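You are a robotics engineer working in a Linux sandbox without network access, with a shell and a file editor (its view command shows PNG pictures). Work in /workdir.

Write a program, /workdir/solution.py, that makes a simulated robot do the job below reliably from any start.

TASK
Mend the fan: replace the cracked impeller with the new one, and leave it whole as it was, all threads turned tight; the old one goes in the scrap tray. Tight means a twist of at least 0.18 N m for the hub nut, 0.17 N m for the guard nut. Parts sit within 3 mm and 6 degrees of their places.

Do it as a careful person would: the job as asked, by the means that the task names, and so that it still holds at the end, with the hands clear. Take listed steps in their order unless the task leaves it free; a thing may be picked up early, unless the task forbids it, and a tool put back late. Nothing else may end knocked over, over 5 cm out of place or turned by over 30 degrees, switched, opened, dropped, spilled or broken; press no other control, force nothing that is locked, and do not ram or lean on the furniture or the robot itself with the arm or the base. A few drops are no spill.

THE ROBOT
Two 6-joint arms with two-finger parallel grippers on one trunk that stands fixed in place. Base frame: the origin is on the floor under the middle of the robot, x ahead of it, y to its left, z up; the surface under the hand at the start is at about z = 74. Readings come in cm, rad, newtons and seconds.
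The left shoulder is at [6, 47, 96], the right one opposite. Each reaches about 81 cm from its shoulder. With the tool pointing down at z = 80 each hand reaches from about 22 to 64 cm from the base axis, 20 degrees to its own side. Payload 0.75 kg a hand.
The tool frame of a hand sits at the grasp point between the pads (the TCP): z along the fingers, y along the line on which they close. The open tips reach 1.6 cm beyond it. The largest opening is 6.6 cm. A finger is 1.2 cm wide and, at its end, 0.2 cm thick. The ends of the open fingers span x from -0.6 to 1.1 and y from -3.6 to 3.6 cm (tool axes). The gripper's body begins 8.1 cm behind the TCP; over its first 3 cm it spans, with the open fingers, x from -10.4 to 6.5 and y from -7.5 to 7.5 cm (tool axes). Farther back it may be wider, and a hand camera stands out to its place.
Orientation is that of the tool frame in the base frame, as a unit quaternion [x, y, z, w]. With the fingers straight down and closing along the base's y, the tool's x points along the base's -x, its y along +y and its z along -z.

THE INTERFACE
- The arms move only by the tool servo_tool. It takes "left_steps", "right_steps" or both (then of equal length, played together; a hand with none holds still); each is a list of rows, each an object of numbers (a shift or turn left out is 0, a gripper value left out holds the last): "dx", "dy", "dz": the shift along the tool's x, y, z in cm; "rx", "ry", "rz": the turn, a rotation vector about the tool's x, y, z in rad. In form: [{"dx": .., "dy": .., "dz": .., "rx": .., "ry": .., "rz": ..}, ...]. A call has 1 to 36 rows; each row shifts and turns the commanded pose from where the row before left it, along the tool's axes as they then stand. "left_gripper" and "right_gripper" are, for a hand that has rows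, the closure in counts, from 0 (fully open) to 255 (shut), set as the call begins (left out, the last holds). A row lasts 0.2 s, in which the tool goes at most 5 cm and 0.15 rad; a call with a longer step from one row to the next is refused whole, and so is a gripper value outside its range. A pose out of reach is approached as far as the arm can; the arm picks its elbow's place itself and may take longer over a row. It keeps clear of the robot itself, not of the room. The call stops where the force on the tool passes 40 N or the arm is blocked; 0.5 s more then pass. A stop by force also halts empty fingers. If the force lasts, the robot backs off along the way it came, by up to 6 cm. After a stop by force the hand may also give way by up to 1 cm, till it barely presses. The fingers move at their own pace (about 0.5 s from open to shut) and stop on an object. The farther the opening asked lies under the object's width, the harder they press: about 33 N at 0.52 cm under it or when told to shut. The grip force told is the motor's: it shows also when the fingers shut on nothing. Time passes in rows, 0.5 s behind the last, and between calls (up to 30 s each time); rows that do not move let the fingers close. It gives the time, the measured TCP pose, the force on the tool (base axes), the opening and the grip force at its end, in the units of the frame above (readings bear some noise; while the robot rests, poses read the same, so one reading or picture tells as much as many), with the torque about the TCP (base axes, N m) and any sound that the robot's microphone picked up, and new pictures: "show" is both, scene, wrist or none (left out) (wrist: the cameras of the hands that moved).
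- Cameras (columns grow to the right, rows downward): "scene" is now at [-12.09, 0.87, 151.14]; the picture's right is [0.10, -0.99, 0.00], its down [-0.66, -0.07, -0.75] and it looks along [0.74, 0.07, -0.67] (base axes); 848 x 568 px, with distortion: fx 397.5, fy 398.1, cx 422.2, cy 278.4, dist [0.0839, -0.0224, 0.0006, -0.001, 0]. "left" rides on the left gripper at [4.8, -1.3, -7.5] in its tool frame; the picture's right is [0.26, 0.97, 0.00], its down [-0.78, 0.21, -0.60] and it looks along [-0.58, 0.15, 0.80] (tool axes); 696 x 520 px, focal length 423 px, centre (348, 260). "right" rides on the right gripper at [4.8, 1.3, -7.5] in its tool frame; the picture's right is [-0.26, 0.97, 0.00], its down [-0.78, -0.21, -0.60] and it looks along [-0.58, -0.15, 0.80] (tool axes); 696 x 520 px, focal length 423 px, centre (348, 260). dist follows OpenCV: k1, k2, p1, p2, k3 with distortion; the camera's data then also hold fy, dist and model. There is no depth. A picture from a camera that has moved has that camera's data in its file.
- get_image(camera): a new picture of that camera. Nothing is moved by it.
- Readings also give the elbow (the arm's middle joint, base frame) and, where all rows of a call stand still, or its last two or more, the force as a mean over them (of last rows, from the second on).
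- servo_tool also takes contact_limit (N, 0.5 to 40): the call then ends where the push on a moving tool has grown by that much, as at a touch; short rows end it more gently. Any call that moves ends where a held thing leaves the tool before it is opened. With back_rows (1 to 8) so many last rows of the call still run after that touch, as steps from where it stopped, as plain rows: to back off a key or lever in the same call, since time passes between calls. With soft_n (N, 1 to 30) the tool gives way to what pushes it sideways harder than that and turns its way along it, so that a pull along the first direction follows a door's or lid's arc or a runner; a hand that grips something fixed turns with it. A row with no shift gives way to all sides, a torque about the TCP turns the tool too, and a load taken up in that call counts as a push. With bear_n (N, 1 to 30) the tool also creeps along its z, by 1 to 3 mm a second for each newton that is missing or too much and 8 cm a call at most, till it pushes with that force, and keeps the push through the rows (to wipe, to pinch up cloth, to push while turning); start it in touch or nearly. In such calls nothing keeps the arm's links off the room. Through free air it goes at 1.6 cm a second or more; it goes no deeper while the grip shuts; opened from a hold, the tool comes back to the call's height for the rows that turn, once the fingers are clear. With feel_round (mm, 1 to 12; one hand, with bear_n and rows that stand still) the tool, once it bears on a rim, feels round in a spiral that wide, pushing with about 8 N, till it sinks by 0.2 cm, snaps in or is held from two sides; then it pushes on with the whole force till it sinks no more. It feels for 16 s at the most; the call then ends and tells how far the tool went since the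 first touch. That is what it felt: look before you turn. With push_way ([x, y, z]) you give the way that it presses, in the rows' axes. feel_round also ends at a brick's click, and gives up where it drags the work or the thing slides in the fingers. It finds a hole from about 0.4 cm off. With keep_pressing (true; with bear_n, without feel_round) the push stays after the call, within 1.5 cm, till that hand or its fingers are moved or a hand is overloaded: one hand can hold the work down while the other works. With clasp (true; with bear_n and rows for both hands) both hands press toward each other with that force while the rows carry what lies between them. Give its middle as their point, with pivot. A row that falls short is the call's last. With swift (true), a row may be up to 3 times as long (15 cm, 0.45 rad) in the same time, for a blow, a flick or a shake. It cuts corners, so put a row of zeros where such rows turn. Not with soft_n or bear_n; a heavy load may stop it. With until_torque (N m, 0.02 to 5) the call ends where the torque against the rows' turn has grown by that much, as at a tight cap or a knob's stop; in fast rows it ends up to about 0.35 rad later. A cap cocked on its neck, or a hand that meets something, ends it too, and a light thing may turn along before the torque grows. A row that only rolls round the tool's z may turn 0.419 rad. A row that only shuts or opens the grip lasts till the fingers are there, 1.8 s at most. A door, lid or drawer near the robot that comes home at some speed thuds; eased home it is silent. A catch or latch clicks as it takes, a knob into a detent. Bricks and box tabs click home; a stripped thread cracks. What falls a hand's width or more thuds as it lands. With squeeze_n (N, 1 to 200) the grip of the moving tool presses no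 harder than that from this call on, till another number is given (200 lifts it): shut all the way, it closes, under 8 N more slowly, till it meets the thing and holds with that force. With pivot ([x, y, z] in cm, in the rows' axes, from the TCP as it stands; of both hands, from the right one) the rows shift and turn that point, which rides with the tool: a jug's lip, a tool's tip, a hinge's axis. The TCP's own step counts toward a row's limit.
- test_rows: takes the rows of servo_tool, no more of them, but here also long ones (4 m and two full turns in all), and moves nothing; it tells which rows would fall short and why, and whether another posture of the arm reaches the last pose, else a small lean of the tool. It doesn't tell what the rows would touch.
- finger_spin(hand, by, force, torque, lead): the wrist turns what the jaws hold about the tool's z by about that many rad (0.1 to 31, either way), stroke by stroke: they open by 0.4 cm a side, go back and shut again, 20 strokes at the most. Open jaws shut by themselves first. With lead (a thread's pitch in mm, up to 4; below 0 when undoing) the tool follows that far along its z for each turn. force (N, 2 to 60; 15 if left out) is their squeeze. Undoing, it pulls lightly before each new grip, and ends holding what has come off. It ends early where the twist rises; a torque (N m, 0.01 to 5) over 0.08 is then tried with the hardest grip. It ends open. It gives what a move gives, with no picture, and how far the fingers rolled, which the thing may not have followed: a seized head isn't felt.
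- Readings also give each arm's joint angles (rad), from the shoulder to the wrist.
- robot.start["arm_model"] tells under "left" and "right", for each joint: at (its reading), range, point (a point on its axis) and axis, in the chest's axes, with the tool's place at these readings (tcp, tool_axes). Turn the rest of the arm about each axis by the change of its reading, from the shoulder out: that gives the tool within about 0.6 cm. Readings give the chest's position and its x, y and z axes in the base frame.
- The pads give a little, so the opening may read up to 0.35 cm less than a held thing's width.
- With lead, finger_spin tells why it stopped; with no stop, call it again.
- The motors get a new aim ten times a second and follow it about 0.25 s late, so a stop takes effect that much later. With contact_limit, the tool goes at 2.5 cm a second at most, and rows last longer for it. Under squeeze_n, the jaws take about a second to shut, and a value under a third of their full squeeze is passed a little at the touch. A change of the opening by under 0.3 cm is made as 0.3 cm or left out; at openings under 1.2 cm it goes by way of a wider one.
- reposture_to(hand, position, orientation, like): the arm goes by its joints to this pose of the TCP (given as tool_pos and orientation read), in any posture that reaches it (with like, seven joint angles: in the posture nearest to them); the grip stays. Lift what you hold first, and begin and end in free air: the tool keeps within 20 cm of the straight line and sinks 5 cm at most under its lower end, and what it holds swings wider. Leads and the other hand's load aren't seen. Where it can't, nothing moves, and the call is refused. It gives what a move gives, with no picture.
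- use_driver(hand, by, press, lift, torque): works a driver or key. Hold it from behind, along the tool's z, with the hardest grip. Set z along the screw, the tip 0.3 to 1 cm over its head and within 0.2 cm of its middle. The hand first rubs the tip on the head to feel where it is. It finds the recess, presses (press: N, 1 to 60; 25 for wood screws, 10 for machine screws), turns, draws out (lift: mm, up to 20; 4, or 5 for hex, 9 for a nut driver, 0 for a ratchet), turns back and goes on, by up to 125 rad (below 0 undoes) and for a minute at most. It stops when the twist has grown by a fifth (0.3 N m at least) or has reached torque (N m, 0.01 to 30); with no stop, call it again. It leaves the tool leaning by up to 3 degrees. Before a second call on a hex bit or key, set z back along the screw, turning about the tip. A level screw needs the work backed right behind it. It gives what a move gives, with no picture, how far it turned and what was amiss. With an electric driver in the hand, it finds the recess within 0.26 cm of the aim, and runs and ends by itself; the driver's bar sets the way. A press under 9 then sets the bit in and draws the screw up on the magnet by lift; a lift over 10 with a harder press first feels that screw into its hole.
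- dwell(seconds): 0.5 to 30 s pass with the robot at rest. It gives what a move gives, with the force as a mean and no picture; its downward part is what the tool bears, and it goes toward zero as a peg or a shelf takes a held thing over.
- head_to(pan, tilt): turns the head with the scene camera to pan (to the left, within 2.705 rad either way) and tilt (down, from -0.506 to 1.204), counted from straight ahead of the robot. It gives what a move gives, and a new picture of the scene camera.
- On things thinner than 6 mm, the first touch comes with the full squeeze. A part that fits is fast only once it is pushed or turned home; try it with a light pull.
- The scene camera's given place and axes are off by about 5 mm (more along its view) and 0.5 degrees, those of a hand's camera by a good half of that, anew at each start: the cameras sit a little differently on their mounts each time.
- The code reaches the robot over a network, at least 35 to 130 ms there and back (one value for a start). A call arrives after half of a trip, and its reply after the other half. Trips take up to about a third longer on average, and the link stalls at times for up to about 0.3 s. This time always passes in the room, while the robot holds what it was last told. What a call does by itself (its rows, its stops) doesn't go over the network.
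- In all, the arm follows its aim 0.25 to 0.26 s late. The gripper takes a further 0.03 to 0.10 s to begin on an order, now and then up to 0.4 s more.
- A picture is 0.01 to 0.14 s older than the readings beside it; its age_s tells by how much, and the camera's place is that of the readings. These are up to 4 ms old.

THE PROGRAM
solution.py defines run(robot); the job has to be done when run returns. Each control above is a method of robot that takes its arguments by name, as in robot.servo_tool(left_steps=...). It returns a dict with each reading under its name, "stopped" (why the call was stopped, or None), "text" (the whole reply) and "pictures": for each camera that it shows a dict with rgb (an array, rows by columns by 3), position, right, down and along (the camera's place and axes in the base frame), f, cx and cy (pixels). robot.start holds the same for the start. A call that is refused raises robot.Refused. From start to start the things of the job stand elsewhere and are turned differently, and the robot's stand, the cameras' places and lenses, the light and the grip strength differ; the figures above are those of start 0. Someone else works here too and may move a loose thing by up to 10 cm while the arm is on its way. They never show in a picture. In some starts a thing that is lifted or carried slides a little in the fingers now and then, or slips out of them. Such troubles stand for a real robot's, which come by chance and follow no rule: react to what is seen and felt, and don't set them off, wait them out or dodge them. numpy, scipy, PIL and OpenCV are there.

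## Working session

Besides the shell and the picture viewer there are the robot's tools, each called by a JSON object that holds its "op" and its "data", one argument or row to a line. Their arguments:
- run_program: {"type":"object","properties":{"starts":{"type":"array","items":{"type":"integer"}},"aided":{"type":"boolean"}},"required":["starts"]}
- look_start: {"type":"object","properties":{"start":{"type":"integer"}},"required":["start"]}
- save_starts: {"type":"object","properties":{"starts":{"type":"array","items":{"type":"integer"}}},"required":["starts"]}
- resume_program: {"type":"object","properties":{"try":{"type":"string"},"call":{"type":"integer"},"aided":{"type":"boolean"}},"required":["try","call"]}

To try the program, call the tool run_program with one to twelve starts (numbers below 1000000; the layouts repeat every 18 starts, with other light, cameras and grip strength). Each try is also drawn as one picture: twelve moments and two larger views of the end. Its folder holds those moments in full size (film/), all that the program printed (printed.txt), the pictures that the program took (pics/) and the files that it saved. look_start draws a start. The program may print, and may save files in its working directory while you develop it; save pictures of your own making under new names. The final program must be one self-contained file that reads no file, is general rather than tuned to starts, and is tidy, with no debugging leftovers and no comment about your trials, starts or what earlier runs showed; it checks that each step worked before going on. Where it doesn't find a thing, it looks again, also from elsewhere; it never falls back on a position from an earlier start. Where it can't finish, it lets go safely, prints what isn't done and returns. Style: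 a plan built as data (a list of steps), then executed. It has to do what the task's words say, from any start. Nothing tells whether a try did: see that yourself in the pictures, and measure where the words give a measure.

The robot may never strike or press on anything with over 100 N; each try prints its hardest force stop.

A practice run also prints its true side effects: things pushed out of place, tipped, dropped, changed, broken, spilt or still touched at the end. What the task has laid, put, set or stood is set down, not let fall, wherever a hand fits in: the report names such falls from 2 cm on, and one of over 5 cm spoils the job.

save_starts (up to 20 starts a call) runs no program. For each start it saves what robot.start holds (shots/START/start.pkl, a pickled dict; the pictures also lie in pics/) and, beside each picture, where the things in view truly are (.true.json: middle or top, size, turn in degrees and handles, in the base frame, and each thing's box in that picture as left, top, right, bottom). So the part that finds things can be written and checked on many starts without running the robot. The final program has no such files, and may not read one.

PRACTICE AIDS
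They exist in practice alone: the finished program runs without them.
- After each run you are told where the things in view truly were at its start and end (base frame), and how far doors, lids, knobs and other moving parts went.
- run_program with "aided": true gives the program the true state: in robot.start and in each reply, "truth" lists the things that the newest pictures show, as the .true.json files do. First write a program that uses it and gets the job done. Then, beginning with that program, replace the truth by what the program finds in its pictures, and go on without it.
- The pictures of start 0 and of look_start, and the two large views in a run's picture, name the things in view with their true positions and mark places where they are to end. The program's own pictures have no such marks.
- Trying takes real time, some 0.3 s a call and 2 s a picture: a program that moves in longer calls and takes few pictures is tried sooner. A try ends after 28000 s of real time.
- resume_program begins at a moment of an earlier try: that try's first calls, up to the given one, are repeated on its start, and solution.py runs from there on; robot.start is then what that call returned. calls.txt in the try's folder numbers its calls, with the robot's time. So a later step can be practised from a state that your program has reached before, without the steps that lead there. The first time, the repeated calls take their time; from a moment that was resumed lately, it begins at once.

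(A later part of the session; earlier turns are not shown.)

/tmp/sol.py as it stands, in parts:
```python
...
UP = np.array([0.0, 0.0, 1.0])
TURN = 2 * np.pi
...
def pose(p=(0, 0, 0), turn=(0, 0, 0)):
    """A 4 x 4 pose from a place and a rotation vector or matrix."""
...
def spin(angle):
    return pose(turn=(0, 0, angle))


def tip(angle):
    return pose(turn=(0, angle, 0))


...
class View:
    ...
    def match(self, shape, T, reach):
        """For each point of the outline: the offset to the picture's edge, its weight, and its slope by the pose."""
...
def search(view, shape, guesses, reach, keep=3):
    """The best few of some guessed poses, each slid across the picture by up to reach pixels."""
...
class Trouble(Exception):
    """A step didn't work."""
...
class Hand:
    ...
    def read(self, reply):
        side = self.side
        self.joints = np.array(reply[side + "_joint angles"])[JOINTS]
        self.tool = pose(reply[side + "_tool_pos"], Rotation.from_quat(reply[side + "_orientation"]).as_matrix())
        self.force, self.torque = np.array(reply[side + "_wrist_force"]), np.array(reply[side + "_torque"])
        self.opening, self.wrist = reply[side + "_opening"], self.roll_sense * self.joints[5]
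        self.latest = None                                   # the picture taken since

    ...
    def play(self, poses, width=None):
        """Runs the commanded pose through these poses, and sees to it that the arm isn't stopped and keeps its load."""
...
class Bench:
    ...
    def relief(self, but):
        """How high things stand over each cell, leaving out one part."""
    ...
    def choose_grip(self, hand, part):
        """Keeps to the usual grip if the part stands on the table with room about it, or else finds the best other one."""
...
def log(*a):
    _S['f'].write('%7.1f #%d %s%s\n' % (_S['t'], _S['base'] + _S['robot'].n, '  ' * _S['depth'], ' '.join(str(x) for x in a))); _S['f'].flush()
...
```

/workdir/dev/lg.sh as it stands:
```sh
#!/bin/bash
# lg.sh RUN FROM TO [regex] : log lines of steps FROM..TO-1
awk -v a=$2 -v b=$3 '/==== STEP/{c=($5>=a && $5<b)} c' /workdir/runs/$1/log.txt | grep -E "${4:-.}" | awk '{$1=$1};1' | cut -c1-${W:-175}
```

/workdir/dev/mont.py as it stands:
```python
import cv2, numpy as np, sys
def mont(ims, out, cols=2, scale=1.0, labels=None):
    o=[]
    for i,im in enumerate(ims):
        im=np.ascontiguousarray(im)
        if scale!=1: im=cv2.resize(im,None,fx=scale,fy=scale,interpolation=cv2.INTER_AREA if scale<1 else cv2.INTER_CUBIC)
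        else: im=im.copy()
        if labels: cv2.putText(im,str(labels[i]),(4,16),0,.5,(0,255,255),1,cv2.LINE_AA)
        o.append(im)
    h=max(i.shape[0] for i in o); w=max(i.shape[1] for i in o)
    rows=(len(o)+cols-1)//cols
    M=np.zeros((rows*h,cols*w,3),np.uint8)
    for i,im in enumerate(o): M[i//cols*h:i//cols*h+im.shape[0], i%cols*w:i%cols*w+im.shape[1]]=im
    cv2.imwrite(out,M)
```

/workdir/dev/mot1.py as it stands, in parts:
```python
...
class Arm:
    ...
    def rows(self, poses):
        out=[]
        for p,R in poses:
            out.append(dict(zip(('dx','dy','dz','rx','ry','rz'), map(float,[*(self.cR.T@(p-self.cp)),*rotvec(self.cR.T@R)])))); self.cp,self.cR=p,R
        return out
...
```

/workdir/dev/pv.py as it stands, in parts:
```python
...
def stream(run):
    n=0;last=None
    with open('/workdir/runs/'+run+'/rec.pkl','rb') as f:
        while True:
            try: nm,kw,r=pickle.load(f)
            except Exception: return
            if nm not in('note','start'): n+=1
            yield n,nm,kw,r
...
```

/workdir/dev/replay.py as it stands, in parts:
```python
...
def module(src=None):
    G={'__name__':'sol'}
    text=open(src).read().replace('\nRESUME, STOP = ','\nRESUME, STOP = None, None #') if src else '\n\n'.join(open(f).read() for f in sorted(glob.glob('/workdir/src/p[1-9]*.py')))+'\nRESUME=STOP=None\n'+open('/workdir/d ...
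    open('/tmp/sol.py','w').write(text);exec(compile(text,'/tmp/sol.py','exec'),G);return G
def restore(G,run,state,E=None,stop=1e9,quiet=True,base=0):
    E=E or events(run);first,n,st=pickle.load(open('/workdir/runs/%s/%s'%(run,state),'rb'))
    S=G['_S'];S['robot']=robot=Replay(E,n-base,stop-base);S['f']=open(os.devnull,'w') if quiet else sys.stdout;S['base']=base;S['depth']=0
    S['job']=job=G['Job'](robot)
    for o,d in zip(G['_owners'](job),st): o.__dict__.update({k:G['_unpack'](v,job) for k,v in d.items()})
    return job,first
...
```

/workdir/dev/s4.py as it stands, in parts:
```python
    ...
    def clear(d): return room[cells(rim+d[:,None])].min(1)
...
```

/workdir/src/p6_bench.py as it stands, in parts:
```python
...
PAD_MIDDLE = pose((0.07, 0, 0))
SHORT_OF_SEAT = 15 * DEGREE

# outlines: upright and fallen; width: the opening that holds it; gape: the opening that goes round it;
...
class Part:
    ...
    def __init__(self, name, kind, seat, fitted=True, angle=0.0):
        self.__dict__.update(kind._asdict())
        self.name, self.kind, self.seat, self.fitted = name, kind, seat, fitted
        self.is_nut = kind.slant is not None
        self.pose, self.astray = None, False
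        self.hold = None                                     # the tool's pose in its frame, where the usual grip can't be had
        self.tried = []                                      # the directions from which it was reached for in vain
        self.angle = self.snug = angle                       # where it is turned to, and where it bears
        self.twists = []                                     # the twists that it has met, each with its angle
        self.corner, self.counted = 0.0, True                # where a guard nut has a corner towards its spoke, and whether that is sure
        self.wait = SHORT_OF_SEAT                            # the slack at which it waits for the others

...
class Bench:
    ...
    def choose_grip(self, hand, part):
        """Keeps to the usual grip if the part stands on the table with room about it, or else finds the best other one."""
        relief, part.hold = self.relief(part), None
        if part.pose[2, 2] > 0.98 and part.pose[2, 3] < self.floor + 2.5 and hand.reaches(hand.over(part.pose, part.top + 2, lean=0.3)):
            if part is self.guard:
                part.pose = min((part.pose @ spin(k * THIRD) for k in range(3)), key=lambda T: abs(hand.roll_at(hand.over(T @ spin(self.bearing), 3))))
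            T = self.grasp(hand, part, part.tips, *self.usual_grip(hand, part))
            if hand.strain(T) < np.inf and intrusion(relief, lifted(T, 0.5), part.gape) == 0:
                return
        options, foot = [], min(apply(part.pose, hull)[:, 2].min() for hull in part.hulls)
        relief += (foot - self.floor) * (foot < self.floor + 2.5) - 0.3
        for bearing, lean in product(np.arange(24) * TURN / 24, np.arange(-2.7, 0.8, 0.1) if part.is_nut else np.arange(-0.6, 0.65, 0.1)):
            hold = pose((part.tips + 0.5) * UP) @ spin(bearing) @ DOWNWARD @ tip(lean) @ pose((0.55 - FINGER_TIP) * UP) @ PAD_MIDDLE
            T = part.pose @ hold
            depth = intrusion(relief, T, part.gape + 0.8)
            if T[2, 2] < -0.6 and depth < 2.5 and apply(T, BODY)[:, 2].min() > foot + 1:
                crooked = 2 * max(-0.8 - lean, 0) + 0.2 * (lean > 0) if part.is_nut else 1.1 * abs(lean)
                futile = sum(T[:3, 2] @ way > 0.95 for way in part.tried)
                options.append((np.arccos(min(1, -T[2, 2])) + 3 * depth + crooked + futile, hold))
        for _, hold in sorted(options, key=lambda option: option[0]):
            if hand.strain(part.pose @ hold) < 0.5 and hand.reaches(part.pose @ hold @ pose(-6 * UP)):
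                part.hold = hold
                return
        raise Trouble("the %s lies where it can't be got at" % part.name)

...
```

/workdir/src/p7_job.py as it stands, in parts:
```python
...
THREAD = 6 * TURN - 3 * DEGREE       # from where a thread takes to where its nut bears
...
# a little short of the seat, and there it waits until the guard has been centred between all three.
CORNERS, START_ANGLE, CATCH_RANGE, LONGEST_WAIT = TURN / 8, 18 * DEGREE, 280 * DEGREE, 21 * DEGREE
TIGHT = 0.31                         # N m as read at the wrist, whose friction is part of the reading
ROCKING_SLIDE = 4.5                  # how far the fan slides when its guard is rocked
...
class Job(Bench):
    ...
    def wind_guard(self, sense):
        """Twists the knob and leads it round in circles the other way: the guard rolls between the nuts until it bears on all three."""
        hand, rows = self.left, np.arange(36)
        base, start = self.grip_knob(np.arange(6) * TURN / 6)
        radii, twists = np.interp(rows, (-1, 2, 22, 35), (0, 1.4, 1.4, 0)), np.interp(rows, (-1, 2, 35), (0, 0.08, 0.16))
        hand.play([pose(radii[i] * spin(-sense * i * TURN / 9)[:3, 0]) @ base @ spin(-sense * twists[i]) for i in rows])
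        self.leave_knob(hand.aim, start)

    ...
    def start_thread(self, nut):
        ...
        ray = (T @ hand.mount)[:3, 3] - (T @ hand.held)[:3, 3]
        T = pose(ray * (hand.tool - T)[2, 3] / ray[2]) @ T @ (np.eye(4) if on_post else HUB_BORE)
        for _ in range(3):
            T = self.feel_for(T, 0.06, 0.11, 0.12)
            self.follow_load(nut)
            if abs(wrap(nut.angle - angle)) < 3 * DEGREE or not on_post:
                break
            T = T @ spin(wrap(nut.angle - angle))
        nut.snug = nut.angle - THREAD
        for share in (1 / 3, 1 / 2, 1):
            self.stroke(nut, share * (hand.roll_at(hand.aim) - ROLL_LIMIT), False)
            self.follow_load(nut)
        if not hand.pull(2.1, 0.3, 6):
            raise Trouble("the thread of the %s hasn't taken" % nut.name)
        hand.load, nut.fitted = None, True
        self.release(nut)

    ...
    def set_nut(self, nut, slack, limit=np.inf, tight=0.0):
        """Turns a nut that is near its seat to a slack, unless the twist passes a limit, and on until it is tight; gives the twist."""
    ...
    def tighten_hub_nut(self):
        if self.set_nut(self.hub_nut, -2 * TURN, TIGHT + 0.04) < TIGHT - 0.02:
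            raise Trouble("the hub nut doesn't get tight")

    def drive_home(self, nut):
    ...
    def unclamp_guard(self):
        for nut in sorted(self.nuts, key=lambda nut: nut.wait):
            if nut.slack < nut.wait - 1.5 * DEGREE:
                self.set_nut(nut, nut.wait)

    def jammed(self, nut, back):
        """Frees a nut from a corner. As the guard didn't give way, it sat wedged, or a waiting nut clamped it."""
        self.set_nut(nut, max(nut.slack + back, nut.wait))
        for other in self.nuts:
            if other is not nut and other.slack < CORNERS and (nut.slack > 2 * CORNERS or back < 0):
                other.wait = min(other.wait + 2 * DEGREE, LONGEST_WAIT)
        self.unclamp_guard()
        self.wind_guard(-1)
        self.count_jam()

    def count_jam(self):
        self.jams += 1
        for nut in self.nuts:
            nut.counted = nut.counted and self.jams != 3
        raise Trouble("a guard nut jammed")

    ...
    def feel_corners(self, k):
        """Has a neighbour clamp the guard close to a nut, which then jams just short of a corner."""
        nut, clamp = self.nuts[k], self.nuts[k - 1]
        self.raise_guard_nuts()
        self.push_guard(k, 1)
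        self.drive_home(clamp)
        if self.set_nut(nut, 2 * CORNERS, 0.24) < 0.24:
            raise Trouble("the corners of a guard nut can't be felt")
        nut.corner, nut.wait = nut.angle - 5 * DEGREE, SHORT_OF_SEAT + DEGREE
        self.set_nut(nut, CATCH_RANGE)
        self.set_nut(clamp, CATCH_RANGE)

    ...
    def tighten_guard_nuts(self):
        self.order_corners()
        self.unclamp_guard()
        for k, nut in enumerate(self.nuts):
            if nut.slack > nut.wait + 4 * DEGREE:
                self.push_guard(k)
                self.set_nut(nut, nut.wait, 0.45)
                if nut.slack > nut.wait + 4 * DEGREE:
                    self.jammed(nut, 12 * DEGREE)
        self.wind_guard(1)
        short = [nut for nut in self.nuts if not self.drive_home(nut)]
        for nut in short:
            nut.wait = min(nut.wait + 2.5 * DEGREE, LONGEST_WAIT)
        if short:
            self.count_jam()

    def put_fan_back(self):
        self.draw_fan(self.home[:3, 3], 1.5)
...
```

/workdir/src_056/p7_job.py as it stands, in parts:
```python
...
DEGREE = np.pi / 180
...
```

```bash
cd /workdir && python3 dev/gn.py 060_start48 "[0,0,0]"; W=130 dev/lg.sh 060_start48 0 99 . | head -0; grep -E 'raise_guard|set_nut|wind_guard|push_guard|jammed' runs/060_start48/log.txt | awk '{$1=$1};1' | cut -c1-70 | sed -n '18,60p' | cut -d' ' -f3- | tr '\n' ';'
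```

```text
zero [0. 0. 0.]
parked       u   69  -16  -53  t  -83 -174  -55  rot -104
wind1        u   59  -31  -28  t  -37  -86   17  rot  -35
wind2        u   53  -20  -33  t   -2  -59   33  rot   -9
big          u   52  -15  -36  t   10  -53   36  rot   -2
park13       u   52  -14  -38  t   10  -57   33  rot   -5
wind13       u   51  -17  -34  t   28  -32   57  rot   18
home         u   48  -13  -35  t   30  -31   51  rot   17
zero+0.15    u   49   -8  -41  t   16  -54   31  rot   -2
zero-0.15    u   47   -7  -40  t   16  -54   28  rot   -3
zero+0.15    u   51   -8  -44  t   17  -58   31  rot   -3
parked210    u   51   -9  -42  t   17  -56   32  rot   -3
wind1        u   47   -7  -40  t   13  -56   25  rot   -6
home         u   46   -6  -39  t   18  -50   29  rot   -1
set_nut guard nut1 0.26;set_nut guard nut2 0.26;wind_guard -1;push_guard 2;set_nut guard nut2 4.89;jammed guard nut2 -0.21;set_nut guard nut2 0.26;set_nut guard nut0 0.30;set_nut guard nut1 0.30;wind_guard -1;!! count_jam Trouble('a guard nut jammed');raise_guard_nuts;wind_guard -1;push_guard 2;set_nut guard nut2 4.89;jammed guard nut2 -0.21;set_nut guard nut2 0.26;set_nut guard nut0 0.33;set_nut guard nut1 0.33;wind_guard -1;!! count_jam Trouble('a guard nut jammed');raise_guard_nuts;wind_guard -1;push_guard 2;set_nut guard nut2 4.89;jammed guard nut2 -0.21;set_nut guard nut2 0.26;set_nut guard nut0 0.37;set_nut guard nut1 0.37;wind_guard -1;!! count_jam Trouble('a guard nut jammed');push_guard 2;set_nut guard nut2 0.26 0.45;push_guard 1;set_nut guard nut1 0.26 0.45;push_guard 0;set_nut guard nut0 0.26 0.45;wind_guard 1;set_nut guard nut0 -0.24 0.45 0.31;set_nut guard nut1 -0.24 0.45 0.31;set_nut guard nut2 -0.24 0.45 0.31;
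```

```bash
cd /workdir
python3 - <<'EOF'
def sub(p, old, new, n=1):
    s=open(p).read(); assert s.count(old)==n, (p, old, s.count(old)); open(p,'w').write(s.replace(old,new))
p='src/p7_job.py'
sub(p,'CORNERS, START_ANGLE, CATCH_RANGE, LONGEST_WAIT = TURN / 8, 18 * DEGREE, 280 * DEGREE, 21 * DEGREE\n',
 '''CORNERS, START_ANGLE, WAIT_ANGLE = TURN / 8, 18 * DEGREE, 36 * DEGREE
CATCH_RANGE, WAITS = 280 * DEGREE, (12.5 * DEGREE, 21 * DEGREE)     # the slack within which a nut may jam, and may wait
''')
sub(p,'''        hand.play([pose(radii[i] * spin(-sense * i * TURN / 9)[:3, 0]) @ base @ spin(-sense * twists[i]) for i in rows])
''','''        hand.play(3 * [pose(radii[i] * spin(-sense * i * TURN / 9)[:3, 0]) @ base @ spin(-sense * twists[i]) for i in rows])
''')
sub(p,'''        nut.snug = nut.angle - THREAD
''','''        nut.snug = nut.angle - THREAD
        nut.wait = np.clip((nut.corner + WAIT_ANGLE - nut.snug) % CORNERS, WAITS[0] + DEGREE, WAITS[1])
''')
sub(p,'''            if other is not nut and other.slack < CORNERS and (nut.slack > 2 * CORNERS or back < 0):
                other.wait = min(other.wait + 2 * DEGREE, LONGEST_WAIT)
        self.unclamp_guard()
''','''            if other is not nut and other.slack < CORNERS and (nut.slack > 2 * CORNERS or back < 0):
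                other.wait = np.clip(other.wait + (2, -4, 2)[self.jams % 3] * DEGREE, *WAITS)
                self.set_nut(other, other.wait)
''')
sub(p,'self.jams != 3','self.jams != 4')
sub(p,'nut.corner, nut.wait = nut.angle - 5 * DEGREE, SHORT_OF_SEAT + DEGREE','nut.corner = nut.angle - 5 * DEGREE')
sub(p,'''        for nut in short:
            nut.wait = min(nut.wait + 2.5 * DEGREE, LONGEST_WAIT)
        if short:
            self.count_jam()''','''        if short:
            for nut in self.nuts:
                nut.wait = np.clip(nut.wait - (0.5 if nut in short else 2) * DEGREE, *WAITS)
            self.count_jam()''')
p='src/p6_bench.py'
sub(p,'SHORT_OF_SEAT = 15 * DEGREE\n','')
sub(p,'self.wait = SHORT_OF_SEAT                            #','self.wait = 0.0                                      #')
EOF
grep -n "SHORT_OF_SEAT\|LONGEST" src/*.py; sed -n '/def unclamp_guard/,/def put_fan_back/p' src/p7_job.py
```

```text
    def unclamp_guard(self):
        for nut in sorted(self.nuts, key=lambda nut: nut.wait):
            if nut.slack < nut.wait - 1.5 * DEGREE:
                self.set_nut(nut, nut.wait)

    def jammed(self, nut, back):
        """Frees a nut from a corner. As the guard didn't give way, it sat wedged, or a waiting nut clamped it."""
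        self.set_nut(nut, max(nut.slack + back, nut.wait))
        for other in self.nuts:
            if other is not nut and other.slack < CORNERS and (nut.slack > 2 * CORNERS or back < 0):
                other.wait = np.clip(other.wait + (2, -4, 2)[self.jams % 3] * DEGREE, *WAITS)
                self.set_nut(other, other.wait)
        self.wind_guard(-1)
        self.count_jam()

    def count_jam(self):
        self.jams += 1
        for nut in self.nuts:
            nut.counted = nut.counted and self.jams != 4
        raise Trouble("a guard nut jammed")

    def raise_guard_nuts(self):
        """Turns the nuts back to where they can't jam."""
        self.unclamp_guard()
        if all(nut.slack < CORNERS for nut in self.nuts):
            self.wind_guard(-1)
        for k, nut in reversed(list(enumerate(self.nuts))):
            if nut.slack < CATCH_RANGE - 10 * DEGREE:
                self.push_guard(k)
                self.set_nut(nut, CATCH_RANGE)
                if nut.slack < CATCH_RANGE - 10 * DEGREE:
                    self.jammed(nut, -12 * DEGREE)

    def feel_corners(self, k):
        """Has a neighbour clamp the guard close to a nut, which then jams just short of a corner."""
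        nut, clamp = self.nuts[k], self.nuts[k - 1]
        self.raise_guard_nuts()
        self.push_guard(k, 1)
        self.drive_home(clamp)
        if self.set_nut(nut, 2 * CORNERS, 0.24) < 0.24:
            raise Trouble("the corners of a guard nut can't be felt")
        nut.corner = nut.angle - 5 * DEGREE
        self.set_nut(nut, CATCH_RANGE)
        self.set_nut(clamp, CATCH_RANGE)

    def order_corners(self):
        """Feels for the corners of any nut that has lost count of them, and starts it anew on its thread."""
        for k, nut in list(enumerate(self.nuts)) * 3:
            if not nut.fitted:
                self.screw_on(k)
            if not nut.counted and all(other.fitted for other in self.nuts):
                self.feel_corners(k)
                self.unscrew(nut)
                nut.counted = True
                self.screw_on(k)

    def tighten_guard_nuts(self):
        self.order_corners()
        self.unclamp_guard()
        for k, nut in enumerate(self.nuts):
            if nut.slack > nut.wait + 4 * DEGREE:
                self.push_guard(k)
                self.set_nut(nut, nut.wait, 0.45)
                if nut.slack > nut.wait + 4 * DEGREE:
                    self.jammed(nut, 12 * DEGREE)
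        self.wind_guard(1)
        short = [nut for nut in self.nuts if not self.drive_home(nut)]
        if short:
            for nut in self.nuts:
                nut.wait = np.clip(nut.wait - (0.5 if nut in short else 2) * DEGREE, *WAITS)
            self.count_jam()

    def put_fan_back(self):
```

```bash
cd /workdir && python3 - <<'EOF'
def sub(p, old, new, n=1):
    s=open(p).read(); assert s.count(old)==n, (p, old, s.count(old)); open(p,'w').write(s.replace(old,new))
p='src/p7_job.py'
sub(p,'''        if self.set_nut(self.hub_nut, -2 * TURN, TIGHT + 0.04) < TIGHT - 0.02:
            raise Trouble("the hub nut doesn't get tight")
''','''        twist = self.set_nut(self.hub_nut, -2 * TURN, TIGHT + 0.04)
        if twist < TIGHT - 0.02:
            raise Trouble("the hub nut doesn't get tight")
        print("hub nut tight: %.2f N m" % twist)
''')
sub(p,'''            self.count_jam()

    def put_fan_back''','''            self.count_jam()
        print("guard nuts tight:", ", ".join("%.2f N m at %.0f degrees past the seat" % (max(twist for _, twist in nut.twists), -nut.slack / DEGREE)
                                             for nut in self.nuts))

    def put_fan_back''')
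EOF
./mk2.sh final && timeout 500 python3 dev/mock.py 0 5 2>&1 | tail -7; cat dev/mock.py | head -70
```

```text
hub nut tight: 0.37 N m
guard nuts tight: 0.30 N m at 13 degrees past the seat, 0.30 N m at 13 degrees past the seat, 0.30 N m at 13 degrees past the seat
start 0 t 1301 calls 959 cpu 17 tall 2718 [(np.float64(44.0), np.float64(-22.0))]
hub nut tight: 0.37 N m
guard nuts tight: 0.30 N m at 13 degrees past the seat, 0.30 N m at 13 degrees past the seat, 0.30 N m at 13 degrees past the seat
start 5 t 1299 calls 962 cpu 15 tall 3217 [(np.float64(39.0), np.float64(-12.0))]
"""runs the plan on a kinematic dummy with vision stubbed: finds Python errors and reach problems"""
import sys,time; sys.path.insert(0,'/workdir/dev')
from replay import *
from scipy.spatial.transform import Rotation as Ro
def go(start,verbose=False,hook=None):
    G=module();pose,inverse,Fit=G['pose'],G['inverse'],G['Fit']
    st=pickle.load(open('/workdir/shots/%d/start.pkl'%start,'rb'))
    class Mock:
        class Refused(Exception): pass
        n=0;truth=None;start=st;t=0.0
        def __init__(s):
            s.state=dict(st);s.h={k:G['Hand'](s,k) for k in('left','right')};s.gape={};s.worst=0
        def note(s,*a):pass
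        def servo_tool(s,**kw):
            s.n+=1;side='left' if 'left_steps' in kw else 'right';h=s.h[side];T=h.tool
            for r in kw[side+'_steps']:
                v=np.array([r[k] for k in('dx','dy','dz','rx','ry','rz')]);assert np.linalg.norm(v[:3])<=5 and (np.linalg.norm(v[3:])<=0.15 or (np.linalg.norm(v[3:5])<1e-6 and abs(v[5])<=.419)),v
                T=T@pose(v[:3],v[3:]);s.t+=.2
                try:q=h.solve(T)
                except Exception: G['log']('UNREACHABLE',T[:3,3]);print('unreachable',T[:3,3]);q=h.joints
                if abs(q[4])<0.2 or np.abs(q-h.joints).max()>0.8: print('  jump/singular',side,T[:3,3].round(),q.round(2));G['log']('JUMP')
                h.joints=q
            h.tool=T;S=s.state;s.t+=.6
            S[side+'_joint angles']=list(np.insert(h.joints,2,0));S[side+'_tool_pos']=T[:3,3];S[side+'_orientation']=Ro.from_matrix(T[:3,:3]).as_quat()
            S[side+'_wrist_force']=[0,0,0];S[side+'_torque']=[0,0,0]
            if side+'_gripper' in kw:
                w=6.6*(1-kw[side+'_gripper']/255)
                if w>0:s.gape[side]=w
                else:
                    f=sys._getframe(1)
                    while not any(k in f.f_locals for k in('nut','part')) and f.f_code.co_name not in('grip_knob','rock_guard'):f=f.f_back
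                    p=f.f_locals.get('nut') or f.f_locals.get('part');w=p.width if p else 3.78
                S[side+'_opening']=w
            return dict(S,stopped=None,time_s=s.t,text='')
        def get_image(s,camera): s.n+=1;return st
        def head_to(s,**k): s.n+=1;return st
    S=G['_S'];S['robot']=robot=Mock();S['f']=sys.stdout if verbose else open('/tmp/mock%d.log'%start,'w')
    S['job']=job=G['Job'](robot);H=G['Hand'];J=G['Job']
    real=G['refine'];scene=G['undistorted'](st['pictures']['scene']);fan=G['spot_fan'](scene);tr=G['spot_tray'](scene)
    G['refine']=lambda s,T,*a,**k:Fit(T,.9,200);G['locate']=lambda v,s,T,*a,**k:Fit(T,.9,200);G['knurl']=lambda *a:0.0
    G['spot_fan']=lambda v:fan if job.fan is None else job.fan;G['spot_tray']=lambda v:tr
    H.calibrate=lambda s:None
    class Ch(G['Chart']):
        def __init__(s,v,h=0.0):
            super().__init__(v,h)
            if v.camera[2,3]<140:s.wood=s.seen
    G['Chart']=Ch
    def lower(s,depth,step,force,down=-G['UP']):
        name=sys._getframe(1).f_code.co_name;z=(s.tool@s.held)[2,3]
        goal={'set_down':job.fan[2,3],'scrap_impeller':job.tray[2,3]+.4,'push_home':(job.fan@s.load.seat)[2,3],'feel_for':z-depth}.get(name,z-.45)
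        s.shift((0,0,goal-z));return True
    def pull(s,height,step,force,up=G['UP']):
        if sys._getframe(1).f_code.co_name=='start_thread':return True
        s.shift(height*up);return False
    H.lower,H.pull=lower,pull;stroke=J.stroke
    def stroke2(s,nut,by,shut=True):
        stroke(s,nut,by,shut);return 0.055+(by<0)*max(0,8-np.degrees(nut.slack))*.011
    J.stroke=stroke2
    for h in (job.left,job.right):pass
    t=time.process_time();plan=G['PLAN']
    if hook: hook(G,job)
    for i,(text,step,*a) in enumerate(plan):
        G['log']('==== STEP',i,text)
        try:getattr(job,step.__name__)(*a)
        except Exception as e:
            import traceback;print(start,'step',i,repr(e));print(traceback.format_exc()[-500:]);break
    print('start',start,'t %.0f calls %d cpu %.0f'%(robot.t,robot.n,time.process_time()-t),'tall %.0f'%(job.tall.sum()/16),[tuple(p.pose[:2,3].round()) for p in job.parts[5:6]])
    return G,job
if __name__=='__main__':
    for s in sys.argv[1:]: go(int(s))
```

```bash
cd /workdir && cat > dev/cg.py <<'EOF'
import sys,itertools; sys.path.insert(0,'/workdir/dev')
from replay import *
G=module(); pose,spin,tip,UP=G['pose'],G['spin'],G['tip'],G['UP']
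run='059_start39'; E=[(a,b,c,d) for a,b,c,d in itertools.islice(stream(run),4) if b!='note']
job,_=restore(G,run,'state_08_414.pkl',E); nut=job.nuts[0]
nut.pose=pose((51.7,36.85,74.78))@spin(np.arctan2(.97,.25))@tip(1.58)
for _ in range(3):
    job.choose_grip(job.left,nut); T=nut.pose@nut.hold; print(nut.hold[:3,2].round(2),T[:3,2].round(2),'body',G['apply'](T,G['BODY'])[:,2].min().round(1)); nut.tried.append(T[:3,2])
nut.tried.clear()
rng=np.random.default_rng(0); rows=[]
for i in range(150):
    x,y=rng.uniform(28,62),rng.uniform(-5,65); tilt=rng.choice([1.19,1.62,np.pi])
    if job.relief(nut)[G['cells']((x,y))]>job.floor+.1: continue
    T=pose((x,y,0))@spin(rng.uniform(0,6.28))@tip(tilt); T=G['lifted'](T,job.floor-G['apply'](T,nut.hulls[0])[:,2].min()); nut.pose=T
    try: job.choose_grip(job.left,nut); rows.append(1)
    except G['Trouble']: rows.append(0); print('none %.0f,%.0f tilt %.1f reach %.0f'%(x,y,tilt,np.hypot(x-6,y-47)),end='; ')
print(len(rows),np.mean(rows))
EOF
time python3 dev/cg.py
```

```text
[ 0.78 -0.   -0.62] [-0.16 -0.61 -0.78] body 75.5
[ 0.78 -0.   -0.62] [-0.16 -0.61 -0.78] body 75.5
[ 0.96 -0.   -0.27] [-0.07 -0.27 -0.96] body 80.9
none 50,14 tilt 1.2 reach 55; none 53,7 tilt 1.2 reach 61; none 49,1 tilt 1.6 reach 63; none 55,11 tilt 1.6 reach 61; none 48,16 tilt 1.2 reach 52; none 55,24 tilt 1.6 reach 54; none 44,11 tilt 3.1 reach 52; none 49,-3 tilt 1.2 reach 66; none 40,1 tilt 1.2 reach 58; none 59,34 tilt 1.2 reach 54; none 51,9 tilt 1.6 reach 59; none 31,-0 tilt 1.2 reach 53; none 45,6 tilt 3.1 reach 56; none 48,9 tilt 3.1 reach 57; none 55,29 tilt 1.2 reach 52; none 46,3 tilt 3.1 reach 60; none 58,36 tilt 1.6 reach 54; none 48,4 tilt 1.2 reach 60; none 51,20 tilt 1.6 reach 52; none 49,0 tilt 3.1 reach 63; none 48,23 tilt 1.6 reach 48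; none 37,0 tilt 1.6 reach 56; none 48,8 tilt 1.6 reach 57; none 43,-2 tilt 1.2 reach 61; none 56,7 tilt 3.1 reach 64; none 54,3 tilt 1.2 reach 65; none 57,29 tilt 3.1 reach 54; none 41,7 tilt 3.1 reach 54; none 56,10 tilt 1.6 reach 62; none 47,8 tilt 1.6 reach 56; none 56,23 tilt 1.2 reach 55; 117 0.7350427350427351
real	0m50.634s
user	0m46.583s
sys	0m3.947s
```

```bash
cd /workdir && python3 - <<'EOF'
import re,glob
for f in sorted(glob.glob('runs/05[2-9]_*/log.txt')):
    L=open(f).read().split('\n'); t0=None
    for i,l in enumerate(L):
        m=re.match(r'\s*(\S+) #\d+ +lift +(.) (.*?) \d',l)
        if m: t0=float(m[1]); what=m[3]
        if 'STEP' in l: step=l.split()[4]
        m=re.search(r'!! (\w+) .*the (.*) slipped',l)
        if m:
            prev=[x for x in L[max(0,i-400):i] if re.search(r'REPLY| p \[',x)][-1]
            p=re.findall(r'p \[(.*?)\]',prev)
            nxt=[re.search(r'true (\[.*?\]) y\S+ t(\d+)',x) for x in L[i:i+200] if re.search(r'#\d+ += .*true \[',x)]
            print(f[5:16],'step',step,m[2],'in',m[1],'after %.0f s'%(float(l.split()[0])-t0),'at',p[-1] if p else '?','->',nxt[0].groups() if nxt else None)
EOF
```

```text
053_start22 step 14 new impeller in travel after 5 s at 45.45 40.71 91.11 -> None
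053_start22 step 14 new impeller in fit_impeller after 5 s at 45.45 40.71 91.11 -> None
053_start23 step 11 guard in travel after 9 s at 35.51 32.27 95.54 -> None
053_start23 step 11 guard in park after 9 s at 35.51 32.27 95.54 -> None
053_start23 step 11 guard in take_off_guard after 9 s at 35.51 32.27 95.54 -> None
053_start29 step 15 hub nut in travel after 6 s at 37.96 46.16 93.63 -> None
053_start29 step 15 hub nut in start_thread after 6 s at 37.96 46.16 93.63 -> None
053_start29 step 15 hub nut in screw_on after 6 s at 37.96 46.16 93.63 -> None
053_start32 step 10 guard nut in travel after 11 s at 39.78 53.18 83.26 -> None
053_start32 step 10 guard nut in park after 11 s at 39.78 53.18 83.26 -> None
053_start32 step 10 guard nut in take_off_nut after 11 s at 39.78 53.18 83.26 -> None
054_start28 step 14 new impeller in travel after 7 s at 64.13 48.6  92.22 -> ('[67.7, 51.3, 76.0]', '0')
054_start35 step 11 guard in travel after 10 s at 37.43 36.39 95.3  -> ('[37.7, 29.8, 80.5]', '39')
054_start36 step 14 new impeller in travel after 7 s at 53.17 44.24 92.86 -> ('[48.3, 49.0, 76.0]', '0')
059_start39 step 8 guard nut in lower after 12 s at 56.86 42.26 80.22 -> ('[64.1, 44.6, 75.2]', '93')
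059_start39 step 8 guard nut in pull after 7 s at 56.23 43.27 81.44 -> ('[52.4, 38.5, 75.2]', '93')
059_start43 step 20 guard nut in travel after 7 s at 31.58 23.74 93.38 -> ('[53.0, 36.8, 75.1]', '69')
059_start50 step 11 guard in travel after 10 s at 38.26 16.37 95.13 -> ('[35.0, 9.3, 87.5]', '0')
059_start50 step 12 hub nut in travel after 12 s at 36.95 61.2  88.08 -> None
```

```bash
cd /workdir && python3 - <<'EOF'
def sub(p, old, new, n=1):
    s=open(p).read(); assert s.count(old)==n, (p, old, s.count(old)); open(p,'w').write(s.replace(old,new))
p='src/p6_bench.py'
sub(p,'np.arange(-2.7, 0.8, 0.1) if part.is_nut else np.arange(-0.6, 0.65, 0.1)','np.arange(-27, 28) / 10 if part.is_nut else np.arange(-6, 7) / 10')
sub(p,'crooked = 2 * max(-0.8 - lean, 0) + 0.2 * (lean > 0) if part.is_nut else 1.1 * abs(lean)','crooked = 2 * max(abs(lean) - 0.8, 0) + 0.2 * (lean > 0) + 2 * (lean > 0.75) if part.is_nut else 1.1 * abs(lean)')
EOF
(python3 dev/cg.py | tail -1 | cut -c1-700) & python3 dev/mock.py 0 | tail -2; wait; ./mk2.sh final; grep -nE "open\(|pickle|truth|/workdir|run 0|start [0-9]" solution.py; wc -l solution.py
```

```text
guard nuts tight: 0.30 N m at 13 degrees past the seat, 0.30 N m at 13 degrees past the seat, 0.30 N m at 13 degrees past the seat
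start 0 t 1301 calls 959 cpu 15 tall 2718 [(np.float64(44.0), np.float64(-22.0))]
none 50,14 tilt 1.2 reach 55; none 53,7 tilt 1.2 reach 61; none 49,1 tilt 1.6 reach 63; none 55,11 tilt 1.6 reach 61; none 48,16 tilt 1.2 reach 52; none 55,24 tilt 1.6 reach 54; none 44,11 tilt 3.1 reach 52; none 49,-3 tilt 1.2 reach 66; none 40,1 tilt 1.2 reach 58; none 51,9 tilt 1.6 reach 59; none 31,-0 tilt 1.2 reach 53; none 45,6 tilt 3.1 reach 56; none 48,9 tilt 3.1 reach 57; none 55,29 tilt 1.2 reach 52; none 46,3 tilt 3.1 reach 60; none 58,36 tilt 1.6 reach 54; none 48,4 tilt 1.2 reach 60; none 51,20 tilt 1.6 reach 52; none 49,0 tilt 3.1 reach 63; none 37,0 tilt 1.6 reach 56; none 48,8 tilt 1.6 reach 57; none 43,-2 tilt 1.2 reach 61; none 56,7 tilt 3.1 reach 64; none 54,3 tilt 1.2 rea
2041 solution.py
```

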